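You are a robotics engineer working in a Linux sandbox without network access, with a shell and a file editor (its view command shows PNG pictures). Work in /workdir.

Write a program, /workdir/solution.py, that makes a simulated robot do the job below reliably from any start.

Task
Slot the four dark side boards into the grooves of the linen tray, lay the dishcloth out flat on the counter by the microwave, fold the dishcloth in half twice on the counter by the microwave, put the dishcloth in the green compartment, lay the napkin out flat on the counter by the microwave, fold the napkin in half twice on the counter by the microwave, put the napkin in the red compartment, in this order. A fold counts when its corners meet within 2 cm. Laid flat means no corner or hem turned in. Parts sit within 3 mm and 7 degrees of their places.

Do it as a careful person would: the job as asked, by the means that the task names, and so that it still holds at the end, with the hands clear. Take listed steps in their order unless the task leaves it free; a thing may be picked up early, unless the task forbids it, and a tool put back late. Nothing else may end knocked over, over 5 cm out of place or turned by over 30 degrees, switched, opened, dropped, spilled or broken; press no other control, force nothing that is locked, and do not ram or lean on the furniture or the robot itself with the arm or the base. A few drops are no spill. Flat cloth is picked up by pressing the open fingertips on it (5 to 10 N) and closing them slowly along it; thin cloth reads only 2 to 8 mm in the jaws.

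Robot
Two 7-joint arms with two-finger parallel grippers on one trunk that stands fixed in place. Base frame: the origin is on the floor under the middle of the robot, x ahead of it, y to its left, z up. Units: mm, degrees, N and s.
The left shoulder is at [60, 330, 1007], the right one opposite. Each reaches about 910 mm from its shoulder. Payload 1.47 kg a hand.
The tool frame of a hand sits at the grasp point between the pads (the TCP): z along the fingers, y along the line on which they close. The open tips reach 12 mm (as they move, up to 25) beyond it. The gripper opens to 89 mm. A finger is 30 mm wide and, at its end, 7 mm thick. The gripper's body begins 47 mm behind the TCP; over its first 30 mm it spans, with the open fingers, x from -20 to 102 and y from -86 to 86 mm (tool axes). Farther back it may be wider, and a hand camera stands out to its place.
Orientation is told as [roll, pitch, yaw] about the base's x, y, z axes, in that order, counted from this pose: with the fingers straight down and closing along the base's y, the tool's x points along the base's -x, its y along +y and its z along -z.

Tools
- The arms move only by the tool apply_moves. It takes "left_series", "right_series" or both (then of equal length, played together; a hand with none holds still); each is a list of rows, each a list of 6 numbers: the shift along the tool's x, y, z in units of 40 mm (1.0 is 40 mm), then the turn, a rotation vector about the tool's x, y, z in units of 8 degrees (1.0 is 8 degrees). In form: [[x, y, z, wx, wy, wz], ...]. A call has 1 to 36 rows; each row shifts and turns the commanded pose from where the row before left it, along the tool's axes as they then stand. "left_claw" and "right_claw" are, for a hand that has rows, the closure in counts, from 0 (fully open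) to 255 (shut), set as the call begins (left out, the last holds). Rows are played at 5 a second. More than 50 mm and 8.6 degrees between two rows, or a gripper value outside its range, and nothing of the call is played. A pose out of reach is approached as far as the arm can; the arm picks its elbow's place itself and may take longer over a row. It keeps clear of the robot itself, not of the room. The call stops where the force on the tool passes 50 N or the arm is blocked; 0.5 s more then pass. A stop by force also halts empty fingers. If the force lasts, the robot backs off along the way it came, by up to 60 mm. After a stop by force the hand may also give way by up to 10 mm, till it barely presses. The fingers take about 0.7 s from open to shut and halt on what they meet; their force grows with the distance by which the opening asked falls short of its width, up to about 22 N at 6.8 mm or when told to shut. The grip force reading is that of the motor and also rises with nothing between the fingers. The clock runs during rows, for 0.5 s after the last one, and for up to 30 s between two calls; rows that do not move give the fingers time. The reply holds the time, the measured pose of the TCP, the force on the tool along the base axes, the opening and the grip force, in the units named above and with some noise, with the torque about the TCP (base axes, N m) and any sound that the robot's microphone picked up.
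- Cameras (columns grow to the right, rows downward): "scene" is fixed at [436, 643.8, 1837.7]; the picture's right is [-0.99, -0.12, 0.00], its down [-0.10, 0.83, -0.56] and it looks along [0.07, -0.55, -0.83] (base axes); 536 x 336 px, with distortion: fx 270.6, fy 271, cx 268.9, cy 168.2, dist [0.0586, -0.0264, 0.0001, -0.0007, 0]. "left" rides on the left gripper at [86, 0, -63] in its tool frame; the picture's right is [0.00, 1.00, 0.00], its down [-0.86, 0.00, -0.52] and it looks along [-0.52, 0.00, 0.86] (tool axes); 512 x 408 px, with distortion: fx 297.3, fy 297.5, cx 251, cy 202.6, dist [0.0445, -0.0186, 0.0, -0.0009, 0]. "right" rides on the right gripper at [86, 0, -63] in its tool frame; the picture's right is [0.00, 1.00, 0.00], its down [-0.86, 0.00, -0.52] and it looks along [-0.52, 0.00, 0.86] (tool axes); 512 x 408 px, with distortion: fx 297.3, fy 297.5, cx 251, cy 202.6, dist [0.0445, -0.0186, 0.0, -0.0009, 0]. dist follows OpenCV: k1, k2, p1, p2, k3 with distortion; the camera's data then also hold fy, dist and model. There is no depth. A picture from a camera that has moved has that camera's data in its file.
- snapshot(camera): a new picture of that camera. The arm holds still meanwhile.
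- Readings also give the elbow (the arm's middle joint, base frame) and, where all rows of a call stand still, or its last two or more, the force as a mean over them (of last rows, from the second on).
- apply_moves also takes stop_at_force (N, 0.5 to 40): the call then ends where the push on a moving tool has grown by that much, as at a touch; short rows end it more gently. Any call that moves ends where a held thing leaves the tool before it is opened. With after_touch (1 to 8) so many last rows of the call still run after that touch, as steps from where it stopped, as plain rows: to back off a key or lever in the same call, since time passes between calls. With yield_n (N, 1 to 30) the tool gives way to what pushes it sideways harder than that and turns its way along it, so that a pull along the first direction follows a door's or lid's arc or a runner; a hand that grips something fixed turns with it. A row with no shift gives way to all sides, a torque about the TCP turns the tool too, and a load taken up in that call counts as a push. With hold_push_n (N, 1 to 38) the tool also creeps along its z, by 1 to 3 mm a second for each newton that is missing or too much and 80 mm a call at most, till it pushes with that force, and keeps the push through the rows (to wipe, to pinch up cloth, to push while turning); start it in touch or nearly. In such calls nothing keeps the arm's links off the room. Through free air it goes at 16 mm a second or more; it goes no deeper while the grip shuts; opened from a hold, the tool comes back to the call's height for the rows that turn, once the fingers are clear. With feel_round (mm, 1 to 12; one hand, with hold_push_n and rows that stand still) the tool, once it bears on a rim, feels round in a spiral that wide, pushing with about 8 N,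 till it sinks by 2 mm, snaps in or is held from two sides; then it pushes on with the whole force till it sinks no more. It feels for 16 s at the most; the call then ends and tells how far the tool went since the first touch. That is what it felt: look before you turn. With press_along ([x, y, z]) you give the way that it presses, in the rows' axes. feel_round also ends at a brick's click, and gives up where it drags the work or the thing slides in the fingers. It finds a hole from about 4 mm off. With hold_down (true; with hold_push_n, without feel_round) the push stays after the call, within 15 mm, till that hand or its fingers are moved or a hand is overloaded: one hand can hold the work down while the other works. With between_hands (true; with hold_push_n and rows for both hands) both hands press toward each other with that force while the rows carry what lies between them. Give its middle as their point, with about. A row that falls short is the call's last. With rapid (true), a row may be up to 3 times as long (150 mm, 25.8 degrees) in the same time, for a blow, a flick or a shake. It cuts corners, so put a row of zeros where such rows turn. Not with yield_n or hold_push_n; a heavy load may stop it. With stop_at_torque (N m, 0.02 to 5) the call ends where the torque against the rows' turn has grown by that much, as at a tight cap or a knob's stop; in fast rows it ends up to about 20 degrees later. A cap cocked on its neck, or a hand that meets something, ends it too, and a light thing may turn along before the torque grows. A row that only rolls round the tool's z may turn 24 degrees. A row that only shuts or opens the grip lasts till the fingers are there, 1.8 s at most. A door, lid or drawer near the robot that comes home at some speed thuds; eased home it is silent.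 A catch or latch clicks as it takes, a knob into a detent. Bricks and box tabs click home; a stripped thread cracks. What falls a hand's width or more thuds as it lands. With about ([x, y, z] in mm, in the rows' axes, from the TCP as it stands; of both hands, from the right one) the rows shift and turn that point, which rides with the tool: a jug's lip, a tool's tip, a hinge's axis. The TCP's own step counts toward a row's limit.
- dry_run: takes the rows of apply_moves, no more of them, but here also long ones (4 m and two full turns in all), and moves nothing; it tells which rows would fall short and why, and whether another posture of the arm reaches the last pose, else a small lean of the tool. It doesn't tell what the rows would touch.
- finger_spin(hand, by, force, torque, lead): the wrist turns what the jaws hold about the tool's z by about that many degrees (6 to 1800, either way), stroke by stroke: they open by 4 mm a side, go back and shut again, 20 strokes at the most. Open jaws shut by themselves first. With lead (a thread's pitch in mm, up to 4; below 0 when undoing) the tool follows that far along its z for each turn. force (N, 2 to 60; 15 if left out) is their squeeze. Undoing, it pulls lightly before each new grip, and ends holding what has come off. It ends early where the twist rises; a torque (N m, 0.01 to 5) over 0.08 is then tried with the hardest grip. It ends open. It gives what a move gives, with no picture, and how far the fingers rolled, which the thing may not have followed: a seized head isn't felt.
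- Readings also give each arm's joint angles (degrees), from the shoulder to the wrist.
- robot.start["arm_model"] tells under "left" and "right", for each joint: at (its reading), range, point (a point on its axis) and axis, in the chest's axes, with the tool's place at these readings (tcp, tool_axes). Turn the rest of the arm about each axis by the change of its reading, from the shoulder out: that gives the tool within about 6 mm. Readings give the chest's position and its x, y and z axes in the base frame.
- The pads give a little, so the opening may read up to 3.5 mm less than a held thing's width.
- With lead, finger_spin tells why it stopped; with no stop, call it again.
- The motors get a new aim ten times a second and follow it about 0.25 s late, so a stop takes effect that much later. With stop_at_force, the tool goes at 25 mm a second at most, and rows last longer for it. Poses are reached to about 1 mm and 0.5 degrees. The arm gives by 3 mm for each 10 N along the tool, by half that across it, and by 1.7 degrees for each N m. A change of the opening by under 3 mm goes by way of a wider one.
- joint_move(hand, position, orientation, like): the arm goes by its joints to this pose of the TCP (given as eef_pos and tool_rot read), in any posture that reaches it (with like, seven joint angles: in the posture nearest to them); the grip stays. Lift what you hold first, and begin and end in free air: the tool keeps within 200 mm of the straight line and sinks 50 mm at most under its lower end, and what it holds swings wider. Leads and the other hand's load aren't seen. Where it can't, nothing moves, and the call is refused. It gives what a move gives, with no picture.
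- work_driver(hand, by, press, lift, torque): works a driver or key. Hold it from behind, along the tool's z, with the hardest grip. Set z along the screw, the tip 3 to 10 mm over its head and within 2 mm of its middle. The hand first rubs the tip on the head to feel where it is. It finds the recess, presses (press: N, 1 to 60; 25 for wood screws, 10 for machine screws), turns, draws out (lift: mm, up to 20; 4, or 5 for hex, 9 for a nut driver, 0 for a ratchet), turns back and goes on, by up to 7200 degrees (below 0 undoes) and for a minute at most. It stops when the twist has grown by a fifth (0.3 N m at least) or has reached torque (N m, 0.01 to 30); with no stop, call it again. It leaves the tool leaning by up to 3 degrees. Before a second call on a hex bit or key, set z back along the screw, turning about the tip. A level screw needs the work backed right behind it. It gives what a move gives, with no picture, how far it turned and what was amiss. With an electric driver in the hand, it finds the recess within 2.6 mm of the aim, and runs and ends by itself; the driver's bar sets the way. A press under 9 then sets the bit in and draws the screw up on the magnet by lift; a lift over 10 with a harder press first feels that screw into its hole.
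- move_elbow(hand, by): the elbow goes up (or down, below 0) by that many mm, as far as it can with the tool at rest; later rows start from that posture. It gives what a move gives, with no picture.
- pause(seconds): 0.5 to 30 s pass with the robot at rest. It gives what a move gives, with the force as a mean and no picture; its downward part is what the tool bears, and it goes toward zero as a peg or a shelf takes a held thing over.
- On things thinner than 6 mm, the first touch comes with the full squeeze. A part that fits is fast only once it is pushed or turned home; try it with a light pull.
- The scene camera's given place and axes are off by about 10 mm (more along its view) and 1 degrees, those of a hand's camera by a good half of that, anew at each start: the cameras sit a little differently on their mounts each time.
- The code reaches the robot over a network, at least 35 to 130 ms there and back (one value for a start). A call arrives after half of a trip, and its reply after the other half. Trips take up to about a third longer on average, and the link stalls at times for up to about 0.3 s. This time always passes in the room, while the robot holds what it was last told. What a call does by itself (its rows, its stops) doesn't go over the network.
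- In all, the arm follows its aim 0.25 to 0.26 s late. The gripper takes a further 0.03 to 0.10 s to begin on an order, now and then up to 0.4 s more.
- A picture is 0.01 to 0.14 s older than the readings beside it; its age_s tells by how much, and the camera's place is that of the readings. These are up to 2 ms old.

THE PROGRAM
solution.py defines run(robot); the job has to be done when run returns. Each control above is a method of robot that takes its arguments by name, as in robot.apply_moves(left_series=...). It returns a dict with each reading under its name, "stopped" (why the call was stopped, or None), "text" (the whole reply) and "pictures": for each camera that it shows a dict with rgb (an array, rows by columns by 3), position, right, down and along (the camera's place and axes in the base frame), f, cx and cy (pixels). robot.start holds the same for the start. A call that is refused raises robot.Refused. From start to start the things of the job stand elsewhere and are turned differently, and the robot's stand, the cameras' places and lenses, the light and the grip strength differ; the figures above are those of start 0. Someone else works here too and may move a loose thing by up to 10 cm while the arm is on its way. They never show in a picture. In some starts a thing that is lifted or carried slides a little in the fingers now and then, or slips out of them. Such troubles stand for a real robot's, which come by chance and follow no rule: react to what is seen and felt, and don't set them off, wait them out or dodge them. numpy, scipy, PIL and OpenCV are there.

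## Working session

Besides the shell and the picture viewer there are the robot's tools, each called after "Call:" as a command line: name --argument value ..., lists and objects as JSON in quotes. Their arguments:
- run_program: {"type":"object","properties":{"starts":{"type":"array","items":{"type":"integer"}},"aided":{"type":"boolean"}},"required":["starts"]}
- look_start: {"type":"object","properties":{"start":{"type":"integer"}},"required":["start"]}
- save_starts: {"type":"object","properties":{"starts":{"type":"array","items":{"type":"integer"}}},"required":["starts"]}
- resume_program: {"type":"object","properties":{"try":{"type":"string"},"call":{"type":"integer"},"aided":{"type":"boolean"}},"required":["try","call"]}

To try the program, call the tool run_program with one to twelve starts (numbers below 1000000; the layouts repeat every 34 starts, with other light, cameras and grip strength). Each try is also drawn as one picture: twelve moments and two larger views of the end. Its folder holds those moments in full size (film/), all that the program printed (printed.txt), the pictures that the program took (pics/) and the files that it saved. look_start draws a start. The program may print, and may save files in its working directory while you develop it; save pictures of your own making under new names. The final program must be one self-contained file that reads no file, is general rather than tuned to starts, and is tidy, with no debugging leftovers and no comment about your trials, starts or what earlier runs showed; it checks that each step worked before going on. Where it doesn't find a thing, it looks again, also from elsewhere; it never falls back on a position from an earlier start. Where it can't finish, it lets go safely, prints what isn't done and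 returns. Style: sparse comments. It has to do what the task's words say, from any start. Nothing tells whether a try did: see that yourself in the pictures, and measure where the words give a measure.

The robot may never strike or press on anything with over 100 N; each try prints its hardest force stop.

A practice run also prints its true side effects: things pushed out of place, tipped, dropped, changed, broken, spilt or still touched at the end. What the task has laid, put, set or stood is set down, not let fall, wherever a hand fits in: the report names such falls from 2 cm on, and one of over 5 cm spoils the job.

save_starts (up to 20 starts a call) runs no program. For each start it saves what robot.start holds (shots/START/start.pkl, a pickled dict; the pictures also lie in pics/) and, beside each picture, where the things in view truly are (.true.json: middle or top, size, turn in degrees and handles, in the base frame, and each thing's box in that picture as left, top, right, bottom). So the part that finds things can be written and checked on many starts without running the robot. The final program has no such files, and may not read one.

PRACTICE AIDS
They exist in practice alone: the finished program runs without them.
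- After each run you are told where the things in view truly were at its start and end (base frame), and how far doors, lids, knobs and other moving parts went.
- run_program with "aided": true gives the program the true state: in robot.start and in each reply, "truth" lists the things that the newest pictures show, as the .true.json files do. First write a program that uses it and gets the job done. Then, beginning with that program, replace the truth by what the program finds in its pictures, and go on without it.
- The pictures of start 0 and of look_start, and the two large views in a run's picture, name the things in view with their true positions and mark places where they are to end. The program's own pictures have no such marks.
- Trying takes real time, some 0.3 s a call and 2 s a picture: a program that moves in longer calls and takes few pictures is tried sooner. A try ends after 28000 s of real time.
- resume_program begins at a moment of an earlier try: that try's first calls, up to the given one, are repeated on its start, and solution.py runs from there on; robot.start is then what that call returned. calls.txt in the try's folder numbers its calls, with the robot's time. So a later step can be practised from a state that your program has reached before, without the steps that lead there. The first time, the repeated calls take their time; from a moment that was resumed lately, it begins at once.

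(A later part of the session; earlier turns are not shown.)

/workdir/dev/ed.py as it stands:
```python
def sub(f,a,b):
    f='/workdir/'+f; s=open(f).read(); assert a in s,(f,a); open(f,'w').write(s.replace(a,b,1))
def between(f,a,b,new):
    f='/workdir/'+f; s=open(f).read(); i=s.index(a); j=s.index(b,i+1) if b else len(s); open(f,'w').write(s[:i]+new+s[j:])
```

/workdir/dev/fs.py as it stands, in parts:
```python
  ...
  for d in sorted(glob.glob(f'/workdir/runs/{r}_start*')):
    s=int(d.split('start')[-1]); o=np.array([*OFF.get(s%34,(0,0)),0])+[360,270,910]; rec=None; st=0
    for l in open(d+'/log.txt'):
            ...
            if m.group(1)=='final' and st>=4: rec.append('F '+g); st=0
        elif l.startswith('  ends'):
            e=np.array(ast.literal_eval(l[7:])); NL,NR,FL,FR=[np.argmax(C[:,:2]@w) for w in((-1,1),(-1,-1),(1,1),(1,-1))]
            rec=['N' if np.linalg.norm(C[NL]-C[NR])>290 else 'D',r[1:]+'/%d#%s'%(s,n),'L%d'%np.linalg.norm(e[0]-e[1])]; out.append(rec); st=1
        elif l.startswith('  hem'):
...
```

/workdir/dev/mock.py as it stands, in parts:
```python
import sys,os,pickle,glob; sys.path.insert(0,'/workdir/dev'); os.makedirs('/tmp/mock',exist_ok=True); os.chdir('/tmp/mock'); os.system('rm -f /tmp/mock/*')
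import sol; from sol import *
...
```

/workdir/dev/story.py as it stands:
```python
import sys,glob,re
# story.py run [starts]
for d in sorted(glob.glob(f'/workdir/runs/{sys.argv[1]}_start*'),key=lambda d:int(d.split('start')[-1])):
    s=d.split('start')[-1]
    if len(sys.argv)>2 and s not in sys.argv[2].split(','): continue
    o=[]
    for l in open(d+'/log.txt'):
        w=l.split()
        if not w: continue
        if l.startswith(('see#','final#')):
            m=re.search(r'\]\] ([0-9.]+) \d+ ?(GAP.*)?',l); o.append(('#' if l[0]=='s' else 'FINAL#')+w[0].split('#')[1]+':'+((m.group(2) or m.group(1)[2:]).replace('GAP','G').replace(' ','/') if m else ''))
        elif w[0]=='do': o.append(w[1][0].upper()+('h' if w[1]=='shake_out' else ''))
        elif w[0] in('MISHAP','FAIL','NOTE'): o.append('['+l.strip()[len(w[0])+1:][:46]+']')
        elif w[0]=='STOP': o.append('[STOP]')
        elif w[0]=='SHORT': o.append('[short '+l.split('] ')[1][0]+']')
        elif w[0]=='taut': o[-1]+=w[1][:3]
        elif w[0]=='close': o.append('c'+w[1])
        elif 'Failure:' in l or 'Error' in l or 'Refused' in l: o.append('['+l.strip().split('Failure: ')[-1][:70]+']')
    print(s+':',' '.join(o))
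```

Call:
run_program --starts '[2,7,15,22,26,34,35,37,39,48,56,67]' --aided true

```text
start 2: the program ran to its end; ended at 422 s after 256 calls; force stops 0; side effects: none; picture: runs/052_start2/film.png
truly, at the start (base frame, mm): side board middle [497.0, -388.0, 942.0], turned 5.0 degrees; side board middle [500.0, -422.0, 942.0], turned 5.0 degrees; side board middle [503.0, -456.0, 942.0], turned 5.0 degrees; side board middle [505.0, -490.0, 942.0], turned 5.0 degrees; dishcloth middle [631.0, 150.0, 929.0], its own corners [[591.0, 243.0, 929.0], [699.0, 179.0, 911.0], [693.0, 146.0, 920.0], [516.0, 171.0, 911.0]], 26% lying open; counter by the microwave top [630.0, 250.0, 910.0], turned -90.0 degrees; green compartment top [502.0, -242.0, 926.0], turned -90.0 degrees; napkin middle [775.0, 393.0, 933.0], its own corners [[786.0, 369.0, 911.0], [751.0, 288.0, 913.0], [796.0, 324.0, 911.0], [776.0, 477.0, 911.0]], 20% lying open; red compartment top [502.0, -48.0, 926.0], turned -90.0 degrees; linen tray middle [505.0, -145.0, 933.0], turned -90.0 degrees; slotted rack middle [501.0, -439.0, 918.0], turned -85.0 degrees
truly, at the end (base frame, mm): side board middle [497.0, -388.0, 942.0], turned 5.0 degrees; side board middle [500.0, -422.0, 942.0], turned 5.0 degrees; side board middle [503.0, -456.0, 942.0], turned 5.0 degrees; side board middle [505.0, -490.0, 942.0], turned 5.0 degrees; dishcloth middle [508.0, -226.0, 947.0], its own corners [[443.0, -235.0, 928.0], [444.0, -228.0, 927.0], [444.0, -198.0, 927.0], [463.0, -234.0, 927.0]], 15% lying open; counter by the microwave top [630.0, 250.0, 910.0], turned -90.0 degrees; green compartment top [502.0, -242.0, 926.0], turned -90.0 degrees; napkin middle [487.0, 219.0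, 912.0], its own corners [[636.0, 288.0, 916.0], [342.0, 291.0, 921.0], [338.0, 285.0, 912.0], [634.0, 282.0, 914.0]], 51% lying open; red compartment top [502.0, -48.0, 926.0], turned -90.0 degrees; microwave power dial middle [890.0, 66.0, 1105.0], turned to 180.0 degrees (shut 0.0, open 180.0); slotted rack middle [501.0, -439.0, 918.0], turned -85.0 degrees; microwave door middle [918.0, 296.0, 1052.0], turned to 0.0 degrees (shut 0.0, open 100.0); cheddar strip middle [457.0, -572.0, 920.0], turned -2.0 degrees; bread slice middle [710.0, -113.0, 928.0]; cheddar strip middle [553.0, -572.0, 920.0], turned 2.0 degrees; linen tray middle [505.0, -145.0, 933.0], turned -90.0 degrees
truly, parts that move: left cabinet drawer slides from 0 (shut) to 475 (open) mm: 0 at the start, 0 to 0 on the way, 0 at the end; microwave door turns from 0 (shut) to 100 (open) degrees: 0 at the start, 0 to 0 on the way, 0 at the end; microwave power dial turns from 0 (shut) to 180 (open) degrees: 180 at the start, 180 to 180 on the way, 180 at the end; middle cabinet drawer slides from 0 (shut) to 475 (open) mm: 0 at the start, 0 to 0 on the way, 0 at the end; microwave timer dial turns from 0 (shut) to 300 (open) degrees: 0 at the start, 0 to 0 on the way, 0 at the end

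start 7: the program ran to its end; ended at 337 s after 205 calls; force stops 0; side effects: none; picture: runs/052_start7/film.png
truly, at the start (base frame, mm): side board middle [539.0, -344.0, 942.0], turned -2.0 degrees; side board middle [538.0, -378.0, 942.0], turned -2.0 degrees; side board middle [537.0, -412.0, 942.0], turned -2.0 degrees; side board middle [536.0, -446.0, 942.0], turned -2.0 degrees; dishcloth middle [681.0, 200.0, 929.0], its own corners [[641.0, 293.0, 929.0], [749.0, 229.0, 911.0], [743.0, 196.0, 920.0], [566.0, 221.0, 911.0]], 26% lying open; counter by the microwave top [680.0, 300.0, 910.0], turned -90.0 degrees; green compartment top [552.0, -192.0, 926.0], turned -90.0 degrees; napkin middle [825.0, 443.0, 933.0], its own corners [[836.0, 419.0, 911.0], [801.0, 338.0, 913.0], [846.0, 374.0, 911.0], [826.0, 527.0, 911.0]], 20% lying open; red compartment top [552.0, 2.0, 926.0], turned -90.0 degrees; linen tray middle [555.0, -95.0, 933.0], turned -90.0 degrees; slotted rack middle [538.0, -395.0, 918.0], turned -92.0 degrees
truly, at the end (base frame, mm): side board middle [539.0, -344.0, 942.0], turned -2.0 degrees; side board middle [538.0, -378.0, 942.0], turned -2.0 degrees; side board middle [537.0, -412.0, 942.0], turned -2.0 degrees; side board middle [536.0, -446.0, 942.0], turned -2.0 degrees; dishcloth middle [561.0, -192.0, 946.0], its own corners [[492.0, -131.0, 929.0], [499.0, -130.0, 928.0], [575.0, -184.0, 927.0], [502.0, -181.0, 934.0]], 20% lying open; counter by the microwave top [680.0, 300.0, 910.0], turned -90.0 degrees; green compartment top [552.0, -192.0, 926.0], turned -90.0 degrees; napkin middle [823.0, 463.0, 929.0], its own corners [[827.0, 437.0, 911.0], [751.0, 402.0, 913.0], [851.0, 376.0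, 911.0], [835.0, 551.0, 910.0]], 21% lying open; red compartment top [552.0, 2.0, 926.0], turned -90.0 degrees; slotted rack middle [538.0, -395.0, 918.0], turned -92.0 degrees; cheddar strip middle [507.0, -522.0, 920.0], turned -2.0 degrees; cheddar strip middle [603.0, -522.0, 920.0], turned 2.0 degrees; ham strip middle [507.0, -594.0, 921.0], turned -2.0 degrees; ham strip middle [603.0, -594.0, 921.0], turned 2.0 degrees; filling tray middle [555.0, -630.0, 914.0], turned -90.0 degrees; microwave door middle [968.0, 346.0, 1052.0], turned to 0.0 degrees (shut 0.0, open 100.0)
truly, parts that move: left cabinet drawer slides from 0 (shut) to 475 (open) mm: 0 at the start, 0 to 0 on the way, 0 at the end; microwave door turns from 0 (shut) to 100 (open) degrees: 0 at the start, 0 to 0 on the way, 0 at the end; microwave timer dial turns from 0 (shut) to 300 (open) degrees: 0 at the start, 0 to 0 on the way, 0 at the end; microwave power dial turns from 0 (shut) to 180 (open) degrees: 180 at the start, 180 to 180 on the way, 180 at the end; middle cabinet drawer slides from 0 (shut) to 475 (open) mm: 0 at the start, 0 to 0 on the way, 0 at the end

start 15: the program ran to its end; ended at 417 s after 250 calls; force stops 0; side effects: none; picture: runs/052_start15/film.png
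truly, at the start (base frame, mm): side board middle [441.0, -349.0, 942.0], turned -3.0 degrees; side board middle [439.0, -383.0, 942.0], turned -3.0 degrees; side board middle [437.0, -417.0, 942.0], turned -3.0 degrees; side board middle [435.0, -451.0, 942.0], turned -3.0 degrees; dishcloth middle [581.0, 200.0, 929.0], its own corners [[541.0, 293.0, 929.0], [649.0, 229.0, 911.0], [643.0, 196.0, 920.0], [466.0, 221.0, 911.0]], 26% lying open; counter by the microwave top [580.0, 300.0, 910.0], turned -90.0 degrees; green compartment top [452.0, -192.0, 926.0], turned -90.0 degrees; napkin middle [725.0, 443.0, 933.0], its own corners [[736.0, 419.0, 911.0], [701.0, 338.0, 913.0], [746.0, 374.0, 911.0], [726.0, 527.0, 911.0]], 20% lying open; red compartment top [452.0, 2.0, 926.0], turned -90.0 degrees; linen tray middle [455.0, -95.0, 933.0], turned -90.0 degrees; slotted rack middle [438.0, -400.0, 918.0], turned -93.0 degrees; bread slice middle [662.0, -219.0, 928.0]; bread slice middle [660.0, -63.0, 928.0]; plastic board middle [720.0, -140.0, 915.0], turned -90.0 degrees
truly, at the end (base frame, mm): side board middle [441.0, -349.0, 942.0], turned -3.0 degrees; side board middle [439.0, -383.0, 942.0], turned -3.0 degrees; side board middle [437.0, -417.0, 942.0], turned -3.0 degrees; side board middle [435.0, -451.0, 942.0], turned -3.0 degrees; dishcloth middle [452.0, -179.0, 949.0], its own corners [[393.0, -161.0, 927.0], [398.0, -131.0, 927.0], [393.0, -176.0, 927.0], [408.0, -178.0, 938.0]], 16% lying open; counter by the microwave top [580.0, 300.0, 910.0], turned -90.0 degrees; green compartment top [452.0, -192.0, 926.0], turned -90.0 degrees; napkin middle [437.0, 221.0, 912.0], its own corners [[293.0, 293.0, 904.0], [586.0, 284.0, 911.0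], [587.0, 286.0, 911.0], [297.0, 296.0, 905.0]], 51% lying open; red compartment top [452.0, 2.0, 926.0], turned -90.0 degrees; microwave power dial middle [840.0, 116.0, 1105.0], turned to 180.0 degrees (shut 0.0, open 180.0); microwave timer dial middle [840.0, 116.0, 1008.0], turned to 0.0 degrees (shut 0.0, open 300.0); slotted rack middle [438.0, -400.0, 918.0], turned -93.0 degrees; bread slice middle [660.0, -63.0, 928.0]; cheddar strip middle [503.0, -522.0, 920.0], turned 2.0 degrees; cheddar strip middle [407.0, -522.0, 920.0], turned -2.0 degrees; ham slice middle [771.0, -61.0, 923.0]
truly, parts that move: left cabinet drawer slides from 0 (shut) to 475 (open) mm: 0 at the start, 0 to 0 on the way, 0 at the end; microwave door turns from 0 (shut) to 100 (open) degrees: 0 at the start, 0 to 0 on the way, 0 at the end; microwave timer dial turns from 0 (shut) to 300 (open) degrees: 0 at the start, 0 to 0 on the way, 0 at the end; microwave power dial turns from 0 (shut) to 180 (open) degrees: 180 at the start, 180 to 180 on the way, 180 at the end; middle cabinet drawer slides from 0 (shut) to 475 (open) mm: 0 at the start, 0 to 0 on the way, 0 at the end

start 22: the program ran to its end; ended at 423 s after 243 calls; force stops 0; side effects: none; picture: runs/052_start22/film.png
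truly, at the start (base frame, mm): side board middle [503.0, -395.0, 942.0], turned -1.0 degrees; side board middle [502.0, -429.0, 942.0], turned -1.0 degrees; side board middle [501.0, -463.0, 942.0], turned -1.0 degrees; side board middle [500.0, -497.0, 942.0], turned -1.0 degrees; dishcloth middle [631.0, 150.0, 929.0], its own corners [[591.0, 243.0, 929.0], [699.0, 179.0, 911.0], [693.0, 146.0, 920.0], [516.0, 171.0, 911.0]], 26% lying open; counter by the microwave top [630.0, 250.0, 910.0], turned -90.0 degrees; green compartment top [502.0, -242.0, 926.0], turned -90.0 degrees; napkin middle [775.0, 393.0, 933.0], its own corners [[786.0, 369.0, 911.0], [751.0, 288.0, 913.0], [796.0, 324.0, 911.0], [776.0, 477.0, 911.0]], 20% lying open; red compartment top [502.0, -48.0, 926.0], turned -90.0 degrees; linen tray middle [505.0, -145.0, 933.0], turned -90.0 degrees; slotted rack middle [501.0, -446.0, 918.0], turned -91.0 degrees; bread slice middle [712.0, -269.0, 928.0]; cheddar strip middle [457.0, -572.0, 920.0], turned -2.0 degrees; bread slice middle [710.0, -113.0, 928.0]; cheddar strip middle [553.0, -572.0, 920.0], turned 2.0 degrees; middle cabinet drawer middle [592.0, -365.0, 778.0], slid to 0.0 (shut 0.0, open 475.0)
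truly, at the end (base frame, mm): side board middle [503.0, -395.0, 942.0], turned -1.0 degrees; side board middle [502.0, -429.0, 942.0], turned -1.0 degrees; side board middle [501.0, -463.0, 942.0], turned -1.0 degrees; side board middle [500.0, -497.0, 942.0], turned -1.0 degrees; dishcloth middle [506.0, -233.0, 936.0], its own corners [[434.0, -183.0, 942.0], [438.0, -180.0, 941.0], [442.0, -174.0, 927.0], [443.0, -177.0, 929.0]], 25% lying open; counter by the microwave top [630.0, 250.0, 910.0], turned -90.0 degrees; green compartment top [502.0, -242.0, 926.0], turned -90.0 degrees; napkin middle [487.0, 223.0, 911.0], its own corners [[346.0, 296.0, 903.0], [639.0, 286.0, 911.0], [635.0, 288.0, 913.0], [347.0, 297.0, 904.0]], 51% lying open; red compartment top [502.0, -48.0, 926.0], turned -90.0 degrees; microwave power dial middle [890.0, 66.0, 1105.0], turned to 180.0 degrees (shut 0.0, open 180.0); microwave timer dial middle [890.0, 66.0, 1008.0], turned to 0.0 degrees (shut 0.0, open 300.0); slotted rack middle [501.0, -446.0, 918.0], turned -91.0 degrees; microwave door middle [918.0, 296.0, 1052.0], turned to 0.0 degrees (shut 0.0, open 100.0); bread slice middle [710.0, -113.0, 928.0]; cheddar strip middle [457.0, -572.0, 920.0], turned -2.0 degrees; cheddar strip middle [553.0, -572.0, 920.0], turned 2.0 degrees
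truly, parts that move: middle cabinet drawer slides from 0 (shut) to 475 (open) mm: 0 at the start, 0 to 0 on the way, 0 at the end; microwave door turns from 0 (shut) to 100 (open) degrees: 0 at the start, 0 to 0 on the way, 0 at the end; microwave timer dial turns from 0 (shut) to 300 (open) degrees: 0 at the start, 0 to 0 on the way, 0 at the end; microwave power dial turns from 0 (shut) to 180 (open) degrees: 180 at the start, 180 to 180 on the way, 180 at the end; left cabinet drawer slides from 0 (shut) to 475 (open) mm: 0 at the start, 0 to 0 on the way, 0 at the end

start 26: the program ran to its end; ended at 344 s after 199 calls; force stops 0; side effects: none; picture: runs/052_start26/film.png
truly, at the start (base frame, mm): side board middle [509.0, -403.0, 942.0], turned 0.0 degrees; side board middle [509.0, -437.0, 942.0], turned 0.0 degrees; side board middle [509.0, -471.0, 942.0], turned 0.0 degrees; side board middle [509.0, -505.0, 942.0], turned 0.0 degrees; dishcloth middle [631.0, 150.0, 929.0], its own corners [[591.0, 243.0, 929.0], [698.0, 179.0, 911.0], [693.0, 146.0, 920.0], [516.0, 171.0, 911.0]], 26% lying open; counter by the microwave top [630.0, 250.0, 910.0], turned -90.0 degrees; green compartment top [502.0, -242.0, 926.0], turned -90.0 degrees; napkin middle [775.0, 393.0, 933.0], its own corners [[786.0, 369.0, 911.0], [751.0, 288.0, 913.0], [796.0, 324.0, 911.0], [776.0, 477.0, 911.0]], 20% lying open; red compartment top [502.0, -48.0, 926.0], turned -90.0 degrees; linen tray middle [505.0, -145.0, 933.0], turned -90.0 degrees; slotted rack middle [509.0, -454.0, 918.0], turned -90.0 degrees
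truly, at the end (base frame, mm): side board middle [509.0, -403.0, 942.0], turned 0.0 degrees; side board middle [509.0, -437.0, 942.0], turned 0.0 degrees; side board middle [509.0, -471.0, 942.0], turned 0.0 degrees; side board middle [509.0, -505.0, 942.0], turned 0.0 degrees; dishcloth middle [497.0, -244.0, 931.0], its own corners [[429.0, -180.0, 940.0], [431.0, -179.0, 940.0], [431.0, -174.0, 942.0], [430.0, -180.0, 933.0]], 26% lying open; counter by the microwave top [630.0, 250.0, 910.0], turned -90.0 degrees; green compartment top [502.0, -242.0, 926.0], turned -90.0 degrees; napkin middle [461.0, 247.0, 919.0], its own corners [[345.0, 242.0, 890.0], [344.0, 216.0, 918.0], [615.0, 228.0, 916.0], [611.0, 262.0, 912.0]], 31% lying open; red compartment top [502.0, -48.0, 926.0], turned -90.0 degrees; slotted rack middle [509.0, -454.0, 918.0], turned -90.0 degrees; cheddar strip middle [457.0, -572.0, 920.0], turned -2.0 degrees; cheddar strip middle [553.0, -572.0, 920.0], turned 2.0 degrees; linen tray middle [505.0, -145.0, 933.0], turned -90.0 degrees; ham strip middle [457.0, -644.0, 921.0], turned -2.0 degrees; ham strip middle [553.0, -644.0, 921.0], turned 2.0 degrees; bread slice middle [712.0, -269.0, 928.0]
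truly, parts that move: left cabinet drawer slides from 0 (shut) to 475 (open) mm: 0 at the start, 0 to 0 on the way, 0 at the end; microwave timer dial turns from 0 (shut) to 300 (open) degrees: 0 at the start, 0 to 0 on the way, 0 at the end; microwave door turns from 0 (shut) to 100 (open) degrees: 0 at the start, 0 to 0 on the way, 0 at the end; microwave power dial turns from 0 (shut) to 180 (open) degrees: 180 at the start, 180 to 180 on the way, 180 at the end; middle cabinet drawer slides from 0 (shut) to 475 (open) mm: 0 at the start, 0 to 0 on the way, 0 at the end

start 34: the program ran to its end; ended at 335 s after 205 calls; force stops 0; side effects: none; picture: runs/052_start34/film.png
truly, at the start (base frame, mm): side board middle [509.0, -393.0, 942.0], turned -4.0 degrees; side board middle [506.0, -427.0, 942.0], turned -4.0 degrees; side board middle [504.0, -461.0, 942.0], turned -4.0 degrees; side board middle [501.0, -495.0, 942.0], turned -4.0 degrees; dishcloth middle [631.0, 150.0, 929.0], its own corners [[591.0, 243.0, 929.0], [698.0, 179.0, 911.0], [693.0, 146.0, 920.0], [516.0, 171.0, 911.0]], 26% lying open; counter by the microwave top [630.0, 250.0, 910.0], turned -90.0 degrees; green compartment top [502.0, -242.0, 926.0], turned -90.0 degrees; napkin middle [775.0, 393.0, 933.0], its own corners [[786.0, 369.0, 911.0], [751.0, 288.0, 913.0], [796.0, 324.0, 911.0], [776.0, 477.0, 911.0]], 20% lying open; red compartment top [502.0, -48.0, 926.0], turned -90.0 degrees; linen tray middle [505.0, -145.0, 933.0], turned -90.0 degrees; slotted rack middle [505.0, -444.0, 918.0], turned -94.0 degrees
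truly, at the end (base frame, mm): side board middle [509.0, -393.0, 942.0], turned -4.0 degrees; side board middle [506.0, -427.0, 942.0], turned -4.0 degrees; side board middle [504.0, -461.0, 942.0], turned -4.0 degrees; side board middle [501.0, -495.0, 942.0], turned -4.0 degrees; dishcloth middle [509.0, -237.0, 948.0], its own corners [[442.0, -235.0, 927.0], [442.0, -225.0, 927.0], [441.0, -208.0, 927.0], [451.0, -240.0, 927.0]], 15% lying open; counter by the microwave top [630.0, 250.0, 910.0], turned -90.0 degrees; green compartment top [502.0, -242.0, 926.0], turned -90.0 degrees; napkin middle [536.0, 298.0, 917.0], its own corners [[421.0, 414.0, 911.0], [385.0, 196.0, 921.0], [672.0, 182.0, 911.0], [667.0, 358.0, 911.0]], 62% lying open; red compartment top [502.0, -48.0, 926.0], turned -90.0 degrees; slotted rack middle [505.0, -444.0, 918.0], turned -94.0 degrees; cheddar strip middle [457.0, -572.0, 920.0], turned -2.0 degrees; cheddar strip middle [553.0, -572.0, 920.0], turned 2.0 degrees; ham strip middle [457.0, -644.0, 921.0], turned -2.0 degrees; linen tray middle [505.0, -145.0, 933.0], turned -90.0 degrees; ham strip middle [553.0, -644.0, 921.0], turned 2.0 degrees; bread slice middle [712.0, -269.0, 928.0]
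truly, parts that move: left cabinet drawer slides from 0 (shut) to 475 (open) mm: 0 at the start, 0 to 0 on the way, 0 at the end; microwave door turns from 0 (shut) to 100 (open) degrees: 0 at the start, 0 to 0 on the way, 0 at the end; microwave timer dial turns from 0 (shut) to 300 (open) degrees: 0 at the start, 0 to 0 on the way, 0 at the end; microwave power dial turns from 0 (shut) to 180 (open) degrees: 180 at the start, 180 to 180 on the way, 180 at the end; middle cabinet drawer slides from 0 (shut) to 475 (open) mm: 0 at the start, 0 to 0 on the way, 0 at the end

start 35: the program ran to its end; ended at 413 s after 253 calls; force stops 0; side effects: none; picture: runs/052_start35/film.png
truly, at the start (base frame, mm): side board middle [502.0, -380.0, 942.0], turned -3.0 degrees; side board middle [500.0, -414.0, 942.0], turned -3.0 degrees; side board middle [498.0, -448.0, 942.0], turned -3.0 degrees; side board middle [496.0, -482.0, 942.0], turned -3.0 degrees; dishcloth middle [631.0, 150.0, 929.0], its own corners [[591.0, 243.0, 929.0], [699.0, 179.0, 911.0], [693.0, 146.0, 920.0], [516.0, 171.0, 911.0]], 26% lying open; counter by the microwave top [630.0, 250.0, 910.0], turned -90.0 degrees; green compartment top [502.0, -242.0, 926.0], turned -90.0 degrees; napkin middle [775.0, 393.0, 933.0], its own corners [[786.0, 369.0, 911.0], [751.0, 288.0, 913.0], [796.0, 324.0, 911.0], [776.0, 477.0, 911.0]], 20% lying open; red compartment top [502.0, -48.0, 926.0], turned -90.0 degrees; ham strip middle [457.0, -644.0, 921.0], turned -2.0 degrees; cheddar strip middle [457.0, -572.0, 920.0], turned -2.0 degrees; tomato slice middle [457.0, -716.0, 921.0], turned -2.0 degrees; filling tray middle [505.0, -680.0, 914.0], turned -90.0 degrees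; mozzarella slice middle [457.0, -788.0, 921.0], turned -2.0 degrees; ham strip middle [553.0, -644.0, 921.0], turned 2.0 degrees; cheddar strip middle [553.0, -572.0, 920.0], turned 2.0 degrees
truly, at the end (base frame, mm): side board middle [502.0, -380.0, 942.0], turned -3.0 degrees; side board middle [500.0, -414.0, 942.0], turned -3.0 degrees; side board middle [498.0, -448.0, 942.0], turned -3.0 degrees; side board middle [496.0, -482.0, 942.0], turned -3.0 degrees; dishcloth middle [510.0, -228.0, 952.0], its own corners [[474.0, -191.0, 933.0], [536.0, -183.0, 927.0], [561.0, -277.0, 927.0], [490.0, -237.0, 927.0]], 18% lying open; counter by the microwave top [630.0, 250.0, 910.0], turned -90.0 degrees; green compartment top [502.0, -242.0, 926.0], turned -90.0 degrees; napkin middle [489.0, 221.0, 911.0], its own corners [[346.0, 292.0, 904.0], [640.0, 285.0, 911.0], [637.0, 286.0, 911.0], [349.0, 294.0, 905.0]], 51% lying open; red compartment top [502.0, -48.0, 926.0], turned -90.0 degrees; microwave power dial middle [890.0, 66.0, 1105.0], turned to 180.0 degrees (shut 0.0, open 180.0); slotted rack middle [499.0, -431.0, 918.0], turned -93.0 degrees; microwave door middle [918.0, 296.0, 1052.0], turned to 0.0 degrees (shut 0.0, open 100.0); bread slice middle [710.0, -113.0, 928.0]; cheddar strip middle [457.0, -572.0, 920.0], turned -2.0 degrees; cheddar strip middle [553.0, -572.0, 920.0], turned 2.0 degrees; ham slice middle [821.0, -111.0, 923.0]
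truly, parts that move: microwave door turns from 0 (shut) to 100 (open) degrees: 0 at the start, 0 to 0 on the way, 0 at the end; microwave power dial turns from 0 (shut) to 180 (open) degrees: 180 at the start, 180 to 180 on the way, 180 at the end; middle cabinet drawer slides from 0 (shut) to 475 (open) mm: 0 at the start, 0 to 0 on the way, 0 at the end; microwave timer dial turns from 0 (shut) to 300 (open) degrees: 0 at the start, 0 to 0 on the way, 0 at the end

start 37: the program ran to its end; ended at 331 s after 211 calls; force stops 0; side effects: none; picture: runs/052_start37/film.png
truly, at the start (base frame, mm): side board middle [530.0, -336.0, 942.0], turned 5.0 degrees; side board middle [533.0, -370.0, 942.0], turned 5.0 degrees; side board middle [536.0, -404.0, 942.0], turned 5.0 degrees; side board middle [539.0, -438.0, 942.0], turned 5.0 degrees; dishcloth middle [681.0, 200.0, 929.0], its own corners [[641.0, 293.0, 929.0], [749.0, 229.0, 911.0], [743.0, 196.0, 920.0], [566.0, 221.0, 911.0]], 26% lying open; counter by the microwave top [680.0, 300.0, 910.0], turned -90.0 degrees; green compartment top [552.0, -192.0, 926.0], turned -90.0 degrees; napkin middle [825.0, 443.0, 933.0], its own corners [[836.0, 419.0, 911.0], [801.0, 338.0, 913.0], [846.0, 374.0, 911.0], [826.0, 527.0, 911.0]], 20% lying open; red compartment top [552.0, 2.0, 926.0], turned -90.0 degrees; linen tray middle [555.0, -95.0, 933.0], turned -90.0 degrees; slotted rack middle [535.0, -387.0, 918.0], turned -85.0 degrees
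truly, at the end (base frame, mm): side board middle [530.0, -336.0, 942.0], turned 5.0 degrees; side board middle [533.0, -370.0, 942.0], turned 5.0 degrees; side board middle [536.0, -404.0, 942.0], turned 5.0 degrees; side board middle [539.0, -438.0, 942.0], turned 5.0 degrees; dishcloth middle [566.0, -198.0, 945.0], its own corners [[539.0, -122.0, 938.0], [487.0, -129.0, 927.0], [676.0, -130.0, 911.0], [643.0, -152.0, 927.0]], 26% lying open; counter by the microwave top [680.0, 300.0, 910.0], turned -90.0 degrees; green compartment top [552.0, -192.0, 926.0], turned -90.0 degrees; napkin middle [582.0, 415.0, 924.0], its own corners [[665.0, 433.0, 911.0], [728.0, 402.0, 911.0], [588.0, 519.0, 911.0], [429.0, 391.0, 911.0]], 31% lying open; red compartment top [552.0, 2.0, 926.0], turned -90.0 degrees; slotted rack middle [535.0, -387.0, 918.0], turned -85.0 degrees; cheddar strip middle [507.0, -522.0, 920.0], turned -2.0 degrees; cheddar strip middle [603.0, -522.0, 920.0], turned 2.0 degrees; ham strip middle [507.0, -594.0, 921.0], turned -2.0 degrees; ham strip middle [603.0, -594.0, 921.0], turned 2.0 degrees; filling tray middle [555.0, -630.0, 914.0], turned -90.0 degrees; tomato slice middle [507.0, -666.0, 921.0], turned -2.0 degrees
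truly, parts that move: left cabinet drawer slides from 0 (shut) to 475 (open) mm: 0 at the start, 0 to 0 on the way, 0 at the end; microwave door turns from 0 (shut) to 100 (open) degrees: 0 at the start, 0 to 0 on the way, 0 at the end; microwave power dial turns from 0 (shut) to 180 (open) degrees: 180 at the start, 180 to 180 on the way, 180 at the end; middle cabinet drawer slides from 0 (shut) to 475 (open) mm: 0 at the start, 0 to 0 on the way, 0 at the end; microwave timer dial turns from 0 (shut) to 300 (open) degrees: 0 at the start, 0 to 0 on the way, 0 at the end

start 39: the program ran to its end; ended at 405 s after 237 calls; force stops 0; side effects: none; picture: runs/052_start39/film.png
truly, at the start (base frame, mm): side board middle [451.0, -331.0, 942.0], turned 4.0 degrees; side board middle [454.0, -365.0, 942.0], turned 4.0 degrees; side board middle [456.0, -399.0, 942.0], turned 4.0 degrees; side board middle [458.0, -433.0, 942.0], turned 4.0 degrees; dishcloth middle [581.0, 200.0, 929.0], its own corners [[541.0, 293.0, 929.0], [649.0, 229.0, 911.0], [643.0, 196.0, 920.0], [466.0, 221.0, 911.0]], 26% lying open; counter by the microwave top [580.0, 300.0, 910.0], turned -90.0 degrees; green compartment top [452.0, -192.0, 926.0], turned -90.0 degrees; napkin middle [725.0, 443.0, 933.0], its own corners [[736.0, 419.0, 911.0], [701.0, 338.0, 913.0], [746.0, 374.0, 911.0], [726.0, 527.0, 911.0]], 20% lying open; red compartment top [452.0, 2.0, 926.0], turned -90.0 degrees; linen tray middle [455.0, -95.0, 933.0], turned -90.0 degrees; slotted rack middle [455.0, -382.0, 918.0], turned -86.0 degrees
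truly, at the end (base frame, mm): side board middle [451.0, -331.0, 942.0], turned 4.0 degrees; side board middle [454.0, -365.0, 942.0], turned 4.0 degrees; side board middle [456.0, -399.0, 942.0], turned 4.0 degrees; side board middle [458.0, -433.0, 942.0], turned 4.0 degrees; dishcloth middle [445.0, -182.0, 948.0], its own corners [[526.0, -191.0, 927.0], [506.0, -187.0, 932.0], [425.0, -220.0, 936.0], [400.0, -141.0, 930.0]], 22% lying open; counter by the microwave top [580.0, 300.0, 910.0], turned -90.0 degrees; green compartment top [452.0, -192.0, 926.0], turned -90.0 degrees; napkin middle [448.0, 7.0, 930.0], its own corners [[382.0, 76.0, 934.0], [381.0, 71.0, 928.0], [381.0, 73.0, 927.0], [368.0, 67.0, 932.0]], 26% lying open; red compartment top [452.0, 2.0, 926.0], turned -90.0 degrees; slotted rack middle [455.0, -382.0, 918.0], turned -86.0 degrees; linen tray middle [455.0, -95.0, 933.0], turned -90.0 degrees; cheddar strip middle [503.0, -522.0, 920.0], turned 2.0 degrees; cheddar strip middle [407.0, -522.0, 920.0], turned -2.0 degrees; ham strip middle [503.0, -594.0, 921.0], turned 2.0 degrees; ham strip middle [407.0, -594.0, 921.0], turned -2.0 degrees; bread slice middle [660.0, -63.0, 928.0]
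truly, parts that move: left cabinet drawer slides from 0 (shut) to 475 (open) mm: 0 at the start, 0 to 0 on the way, 0 at the end; microwave door turns from 0 (shut) to 100 (open) degrees: 0 at the start, 0 to 0 on the way, 0 at the end; microwave timer dial turns from 0 (shut) to 300 (open) degrees: 0 at the start, 0 to 0 on the way, 0 at the end; microwave power dial turns from 0 (shut) to 180 (open) degrees: 180 at the start, 180 to 180 on the way, 180 at the end; middle cabinet drawer slides from 0 (shut) to 475 (open) mm: 0 at the start, 0 to 0 on the way, 0 at the end

start 48: the program ran to its end; ended at 443 s after 275 calls; force stops 0; side effects: none; picture: runs/052_start48/film.png
truly, at the start (base frame, mm): side board middle [454.0, -439.0, 942.0], turned 5.0 degrees; side board middle [457.0, -473.0, 942.0], turned 5.0 degrees; side board middle [460.0, -507.0, 942.0], turned 5.0 degrees; side board middle [463.0, -540.0, 942.0], turned 5.0 degrees; dishcloth middle [581.0, 100.0, 929.0], its own corners [[541.0, 193.0, 929.0], [648.0, 129.0, 911.0], [643.0, 96.0, 920.0], [466.0, 121.0, 911.0]], 26% lying open; counter by the microwave top [580.0, 200.0, 910.0], turned -90.0 degrees; green compartment top [452.0, -292.0, 926.0], turned -90.0 degrees; napkin middle [725.0, 343.0, 933.0], its own corners [[736.0, 319.0, 911.0], [701.0, 238.0, 913.0], [746.0, 274.0, 911.0], [726.0, 427.0, 911.0]], 20% lying open; red compartment top [452.0, -98.0, 926.0], turned -90.0 degrees; linen tray middle [455.0, -195.0, 933.0], turned -90.0 degrees; slotted rack middle [458.0, -490.0, 918.0], turned -85.0 degrees; left cabinet drawer middle [542.0, 155.0, 778.0], slid to 0.0 (shut 0.0, open 475.0); bread slice middle [660.0, -163.0, 928.0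]
truly, at the end (base frame, mm): side board middle [454.0, -439.0, 942.0], turned 5.0 degrees; side board middle [457.0, -473.0, 942.0], turned 5.0 degrees; side board middle [460.0, -507.0, 942.0], turned 5.0 degrees; side board middle [463.0, -540.0, 942.0], turned 5.0 degrees; dishcloth middle [455.0, -293.0, 931.0], its own corners [[376.0, -237.0, 927.0], [385.0, -233.0, 937.0], [384.0, -231.0, 940.0], [381.0, -233.0, 928.0]], 27% lying open; counter by the microwave top [580.0, 200.0, 910.0], turned -90.0 degrees; green compartment top [452.0, -292.0, 926.0], turned -90.0 degrees; napkin middle [409.0, 235.0, 913.0], its own corners [[342.0, 298.0, 916.0], [340.0, 307.0, 918.0], [341.0, 305.0, 916.0], [341.0, 303.0, 917.0]], 27% lying open; red compartment top [452.0, -98.0, 926.0], turned -90.0 degrees; slotted rack middle [458.0, -490.0, 918.0], turned -85.0 degrees; linen tray middle [455.0, -195.0, 933.0], turned -90.0 degrees; bread slice middle [662.0, -319.0, 928.0]; cheddar strip middle [503.0, -622.0, 920.0], turned 2.0 degrees; cheddar strip middle [407.0, -622.0, 920.0], turned -2.0 degrees; high heat spatula middle [750.0, -505.0, 926.0], turned 177.0 degrees; bread slice middle [660.0, -163.0, 928.0]
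truly, parts that move: left cabinet drawer slides from 0 (shut) to 475 (open) mm: 0 at the start, 0 to 0 on the way, 0 at the end; microwave timer dial turns from 0 (shut) to 300 (open) degrees: 0 at the start, 0 to 0 on the way, 0 at the end; microwave door turns from 0 (shut) to 100 (open) degrees: 0 at the start, 0 to 0 on the way, 0 at the end; microwave power dial turns from 0 (shut) to 180 (open) degrees: 180 at the start, 180 to 180 on the way, 180 at the end; middle cabinet drawer slides from 0 (shut) to 475 (open) mm: 0 at the start, 0 to 0 on the way, 0 at the end

start 56: the program ran to its end; ended at 420 s after 245 calls; force stops 0; side effects: none; picture: runs/052_start56/film.png
truly, at the start (base frame, mm): side board middle [503.0, -395.0, 942.0], turned -1.0 degrees; side board middle [502.0, -429.0, 942.0], turned -1.0 degrees; side board middle [501.0, -463.0, 942.0], turned -1.0 degrees; side board middle [500.0, -497.0, 942.0], turned -1.0 degrees; dishcloth middle [631.0, 150.0, 929.0], its own corners [[591.0, 243.0, 929.0], [699.0, 179.0, 911.0], [693.0, 146.0, 920.0], [516.0, 171.0, 911.0]], 26% lying open; counter by the microwave top [630.0, 250.0, 910.0], turned -90.0 degrees; green compartment top [502.0, -242.0, 926.0], turned -90.0 degrees; napkin middle [775.0, 393.0, 933.0], its own corners [[786.0, 369.0, 911.0], [751.0, 288.0, 913.0], [796.0, 324.0, 911.0], [776.0, 477.0, 911.0]], 20% lying open; red compartment top [502.0, -48.0, 926.0], turned -90.0 degrees; linen tray middle [505.0, -145.0, 933.0], turned -90.0 degrees; slotted rack middle [501.0, -446.0, 918.0], turned -91.0 degrees
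truly, at the end (base frame, mm): side board middle [503.0, -395.0, 942.0], turned -1.0 degrees; side board middle [502.0, -429.0, 942.0], turned -1.0 degrees; side board middle [501.0, -463.0, 942.0], turned -1.0 degrees; side board middle [500.0, -497.0, 942.0], turned -1.0 degrees; dishcloth middle [499.0, -243.0, 931.0], its own corners [[423.0, -181.0, 937.0], [436.0, -175.0, 933.0], [433.0, -178.0, 929.0], [443.0, -169.0, 930.0]], 26% lying open; counter by the microwave top [630.0, 250.0, 910.0], turned -90.0 degrees; green compartment top [502.0, -242.0, 926.0], turned -90.0 degrees; napkin middle [488.0, 224.0, 912.0], its own corners [[346.0, 296.0, 904.0], [639.0, 285.0, 911.0], [638.0, 287.0, 911.0], [347.0, 298.0, 905.0]], 49% lying open; red compartment top [502.0, -48.0, 926.0], turned -90.0 degrees; microwave power dial middle [890.0, 66.0, 1105.0], turned to 180.0 degrees (shut 0.0, open 180.0); microwave timer dial middle [890.0, 66.0, 1008.0], turned to 0.0 degrees (shut 0.0, open 300.0); slotted rack middle [501.0, -446.0, 918.0], turned -91.0 degrees; microwave door middle [918.0, 296.0, 1052.0], turned to 0.0 degrees (shut 0.0, open 100.0); cheddar strip middle [457.0, -572.0, 920.0], turned -2.0 degrees; bread slice middle [710.0, -113.0, 928.0]; cheddar strip middle [553.0, -572.0, 920.0], turned 2.0 degrees
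truly, parts that move: left cabinet drawer slides from 0 (shut) to 475 (open) mm: 0 at the start, 0 to 0 on the way, 0 at the end; microwave timer dial turns from 0 (shut) to 300 (open) degrees: 0 at the start, 0 to 0 on the way, 0 at the end; microwave door turns from 0 (shut) to 100 (open) degrees: 0 at the start, 0 to 0 on the way, 0 at the end; microwave power dial turns from 0 (shut) to 180 (open) degrees: 180 at the start, 180 to 180 on the way, 180 at the end; middle cabinet drawer slides from 0 (shut) to 475 (open) mm: 0 at the start, 0 to 0 on the way, 0 at the end

start 67: the program ran to its end; ended at 419 s after 250 calls; force stops 0; side effects: none; picture: runs/052_start67/film.png
truly, at the start (base frame, mm): side board middle [516.0, -280.0, 942.0], turned 2.0 degrees; side board middle [517.0, -314.0, 942.0], turned 2.0 degrees; side board middle [518.0, -348.0, 942.0], turned 2.0 degrees; side board middle [520.0, -382.0, 942.0], turned 2.0 degrees; dishcloth middle [631.0, 250.0, 929.0], its own corners [[591.0, 343.0, 929.0], [699.0, 279.0, 911.0], [693.0, 246.0, 920.0], [516.0, 271.0, 911.0]], 26% lying open; counter by the microwave top [630.0, 350.0, 910.0], turned -90.0 degrees; green compartment top [502.0, -142.0, 926.0], turned -90.0 degrees; napkin middle [775.0, 493.0, 933.0], its own corners [[786.0, 469.0, 911.0], [751.0, 388.0, 913.0], [796.0, 424.0, 911.0], [776.0, 577.0, 911.0]], 20% lying open; red compartment top [502.0, 52.0, 926.0], turned -90.0 degrees; linen tray middle [505.0, -45.0, 933.0], turned -90.0 degrees; slotted rack middle [518.0, -331.0, 918.0], turned -88.0 degrees; bread slice middle [712.0, -169.0, 928.0]; bread slice middle [710.0, -13.0, 928.0]; cheddar strip middle [457.0, -472.0, 920.0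], turned -2.0 degrees
truly, at the end (base frame, mm): side board middle [516.0, -280.0, 942.0], turned 2.0 degrees; side board middle [517.0, -314.0, 942.0], turned 2.0 degrees; side board middle [518.0, -348.0, 942.0], turned 2.0 degrees; side board middle [520.0, -382.0, 942.0], turned 2.0 degrees; dishcloth middle [501.0, -137.0, 930.0], its own corners [[427.0, -73.0, 927.0], [427.0, -76.0, 929.0], [426.0, -78.0, 934.0], [432.0, -75.0, 933.0]], 27% lying open; counter by the microwave top [630.0, 350.0, 910.0], turned -90.0 degrees; green compartment top [502.0, -142.0, 926.0], turned -90.0 degrees; napkin middle [475.0, 236.0, 911.0], its own corners [[341.0, 254.0, 869.0], [605.0, 299.0, 911.0], [631.0, 319.0, 911.0], [340.0, 321.0, 907.0]], 55% lying open; red compartment top [502.0, 52.0, 926.0], turned -90.0 degrees; microwave power dial middle [890.0, 166.0, 1105.0], turned to 180.0 degrees (shut 0.0, open 180.0); bread slice middle [710.0, -13.0, 928.0]; slotted rack middle [518.0, -331.0, 918.0], turned -88.0 degrees; cheddar strip middle [457.0, -472.0, 920.0], turned -2.0 degrees; cheddar strip middle [553.0, -472.0, 920.0], turned 2.0 degrees; ham slice middle [821.0, -11.0, 923.0]; ham strip middle [457.0, -544.0, 921.0], turned -2.0 degrees
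truly, parts that move: left cabinet drawer slides from 0 (shut) to 475 (open) mm: 0 at the start, 0 to 0 on the way, 0 at the end; microwave door turns from 0 (shut) to 100 (open) degrees: 0 at the start, 0 to 0 on the way, 0 at the end; microwave power dial turns from 0 (shut) to 180 (open) degrees: 180 at the start, 180 to 180 on the way, 180 at the end; middle cabinet drawer slides from 0 (shut) to 475 (open) mm: 0 at the start, 0 to 0 on the way, 0 at the end; microwave timer dial turns from 0 (shut) to 300 (open) degrees: 0 at the start, 0 to 0 on the way, 0 at the end
```

```bash
cd /workdir; cat > /tmp/e.py <<'E'
import sys; sys.path.insert(0,'/workdir/dev')
from ed import *
sub('dev/fs.py',"        elif l.startswith('  ends'):","        elif l.startswith(('NOTE A','NOTE P')): opt=l[5]\n        elif l.startswith('  ends'):")
sub('dev/fs.py',"            rec=['N'","            if opt=='A': NL,NR,FL,FR=FL,NL,FR,NR\n            rec=['N'")
sub('dev/fs.py',"'N' if np.linalg.norm(C[NL]-C[NR])>290 else 'D',","'N' if max(np.sort(np.linalg.norm(C[:,None]-C,axis=2))[:,2])>289 else 'D',opt,'z'+f(C[[NR,FR,FL,NL],2]),")
sub('dev/fs.py',"rec=None; st=0","rec=None; st=0; opt='P'")
E
python3 /tmp/e.py; python3 dev/story.py 052; python3 dev/fs.py 052
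```

```text
2: #1:26 D #2:30 S227 #3:76 S302 #4:94 I I #5:96 S302 #6:98 I [STOP] I [STOP] #7:99 [P -6] #8:G2/11/17 #9:G2/4/8 [time] #11:G4/15 #12:20 D #13:28 S314 #14:95 I I #15:97 I #16:98 [P -12] [time]
7: #1:26 D #2:31 S271 #3:40 D #4:40 S S302 #5:77 S302 #6:97 I I #7:98 [A 1] [short l] [short r] [STOP] [the left hand fell short] #8:98 [P -1] #9:G2/8/9 #10:G2/2/10 [time] #12:G4/11 #13:20 D [the pinch came up empty] #14:21 D [the pinch came up empty] #15:21 [enough]
15: #1:26 D #2:30 D #3:41 D #4:49 D #5:50 S302 #6:75 D #7:76 S287 #8:96 I I #9:98 [P -1] #10:G2/11/13 #11:G2/6/8 [time] #13:G4/18 #14:20 D #15:28 S307 #16:96 I I #17:98 [A 3] [time]
22: #1:26 D #2:30 D #3:33 S302 #4:79 S302 #5:99 I I #6:00 [P -7] #7:G2/10/15 #8:G2/5/11 #10:G4/18 #11:G4/19 #12:G4/20 FINAL#13:G4/19 #14:20 D #15:28 S291 #16:95 I I #17:98 [A 3] #18:G2/2/5 [time]
26: #1:26 D #2:71 S302 #3:96 I I #4:99 [P -4] #5:G2/7/11 #6:G2/4/6 #8:G4/11 #9:G4/10 FINAL#10:G4/10 #11:20 D #12:28 S303 #13:96 I I #14:98 [P -1] [STOP] [stopped in row 16 (left hand): the arm was blo] #15:G2/34/38 [enough]
34: #1:26 D #2:31 D #3:35 D #4:60 S302 #5:76 S302 #6:79 S300 #7:98 I I #8:99 [P -4] #9:G2/2/12 #10:G2/2/6 [time] #12:G4/15 #13:20 D #14:27 S206 #15:62 [enough]
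35: #1:26 D #2:59 S [flips -1 1]283 #3:67 D #4:74 D #5:82 S242 #6:84 S258 #7:93 I I [STOP] I #8:93 I I #9:95 I I #10:96 [enough] #11:96 #12:20 D #13:27 S290 #14:94 I I #15:98 [A 4] #16:G2/2/5 [time]
37: #1:26 D #2:30 D #3:46 D #4:43 D #5:50 D #6:53 S281 #7:64 D #8:65 S285 #9:97 I I #10:98 [P -3] #11:G2/12/13 [short l] [short r] [STOP] [the left hand fell short] [time] #12:G2/12/13 #13:20 D [the cloth slipped out] #14:20 D #15:31 [enough]
39: #1:26 D #2:59 S D #3:68 S216 #4:80 S302 #5:98 I I #6:00 [P -3] [STOP] [stopped in row 9 (left hand): the arm was bloc] #7:G2/6/52 [enough] #8:G2/6/52 #9:20 D #10:27 S301 #11:94 I I #12:97 [P 0] #13:G2/4/16 #14:G2/2/13 #16:G4/10 #17:G4/12 FINAL#18:G4/16
48: #1:26 D #2:37 D #3:40 D #4:45 D #5:47 S301 #6:96 I I #7:98 [P -1] #8:G2/11/11 #9:G2/5/6 #11:G4/13 #12:G4/16 FINAL#13:G4/16 #14:20 D #15:28 S291 #16:93 I I #17:97 [A 5] #18:G2/3/4 #19:G2/3/3 [time]
56: #1:26 D #2:29 S302 #3:80 D #4:81 S300 #5:96 I I #6:98 [P -1] #7:G2/23/24 #8:G2/23/29 #10:G4/28 #11:G4/28 FINAL#12:G4/24 #13:20 D #14:28 S291 #15:94 I I #16:96 I #17:97 [A 2] [time]
67: #1:26 D #2:59 S D #3:68 S214 #4:78 S302 #5:97 I I #6:99 [P -1] #7:G2/9/10 #8:G2/8/9 #10:G4/8 #11:G4/13 FINAL#12:G4/8 #13:20 D #14:28 S202 #15:68 S313 #16:96 I I #17:98 [A 4] #18:54 [time]
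D A z1,1,1,1 52/7#7 L280
D P z1,1,1,1 52/2#7 L277 far 266,3 -6,6,-1 near -19,14,3 4,2,0 h20/23 w[4.4,2.4] || G4/15 2,5,0 2,6,14 2,5,12
D P z1,1,1,1 52/22#6 L272 far 263,6 4,3,3 near -23,9,-6 10,3,4 h20/18 w[3.1,10.8] || G4/18 0,3,-2 -6,-7,5 -11,-10,6 h27/23 w[4.0,12.1] F G4/19
D P z1,1,1,1 52/34#8 L278 far 269,5 -2,-1,1 near -18,9,3 1,6,1 h18/20 w[2.9,2.5] || G4/15 -1,-4,-1 -1,1,14 -1,-3,11
D P z1,1,1,1 52/37#10 L269
D P z1,1,1,1 52/48#7 L274 far 273,46 -6,2,-1 near -11,63,1 -3,4,2 h16/22 w[2.7,2.5] || G4/13 6,2,1 1,5,12 5,3,9 h26/24 w[4.4,4.0] F G4/16
D P z1,1,1,1 52/56#6 L269 far 254,7 23,-15,-12 near -25,10,-8 21,4,10 h19/16 w[4.3,3.7] || G4/28 -16,-9,-2 -9,-6,5 -25,-9,9 h23/19 w[4.7,4.4] F G4/24
D P z1,1,1,1 52/7#8 L274 far 268,-43 1,1,2 near -19,-32,4 10,1,-2 h20/18 w[2.4,4.0] || G4/11 -1,-2,-1 2,-2,6 -6,-4,9
D P z1,1,1,2 52/67#6 L273 far 263,-56 7,-3,4 near -22,-40,-2 9,3,1 h19/21 w[3.6,2.4] || G4/8 -2,2,-2 0,0,4 -6,-1,5 h22/22 w[6.2,4.4] F G4/8
D P z1,1,12,16 52/39#6 L275
D P z1,1,2,1 52/15#9 L272 far 262,-47 2,5,4 near -24,-44,-1 8,2,1 h20/18 w[3.2,8.6] || G4/18 -2,3,-2 -4,-3,14 -7,-5,14
D P z1,1,8,1 52/26#4 L279 far 267,9 -6,0,3 near -19,9,-2 -1,4,1 h21/23 w[2.6,2.3] || G4/11 3,-2,-3 -2,4,5 -2,0,2 h21/23 w[4.4,5.1] F G4/10
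N A z1,1,10,1 52/48#17 L281 far 277,64 -3,1,0 near -15,73,-6 2,2,1 h16/18 w[3.7,2.3]
N A z1,1,12,1 52/22#17 L281
N A z1,1,5,1 52/15#17 L281
N A z1,1,7,1 52/56#17 L279
N A z1,1,8,1 52/35#15 L282
N A z4,1,6,1 52/67#17 L283
N P z1,11,1,1 52/26#14 L284
N P z1,8,1,1 52/39#12 L283 far 277,-36 -2,1,0 near -11,-42,-11 -7,9,8 h18/18 w[1.9,2.7] || G4/10 -1,-3,0 0,5,7 0,-2,1 h21/24 w[4.4,4.4] F G4/16
N P z11,1,1,1 52/2#16 L287
```

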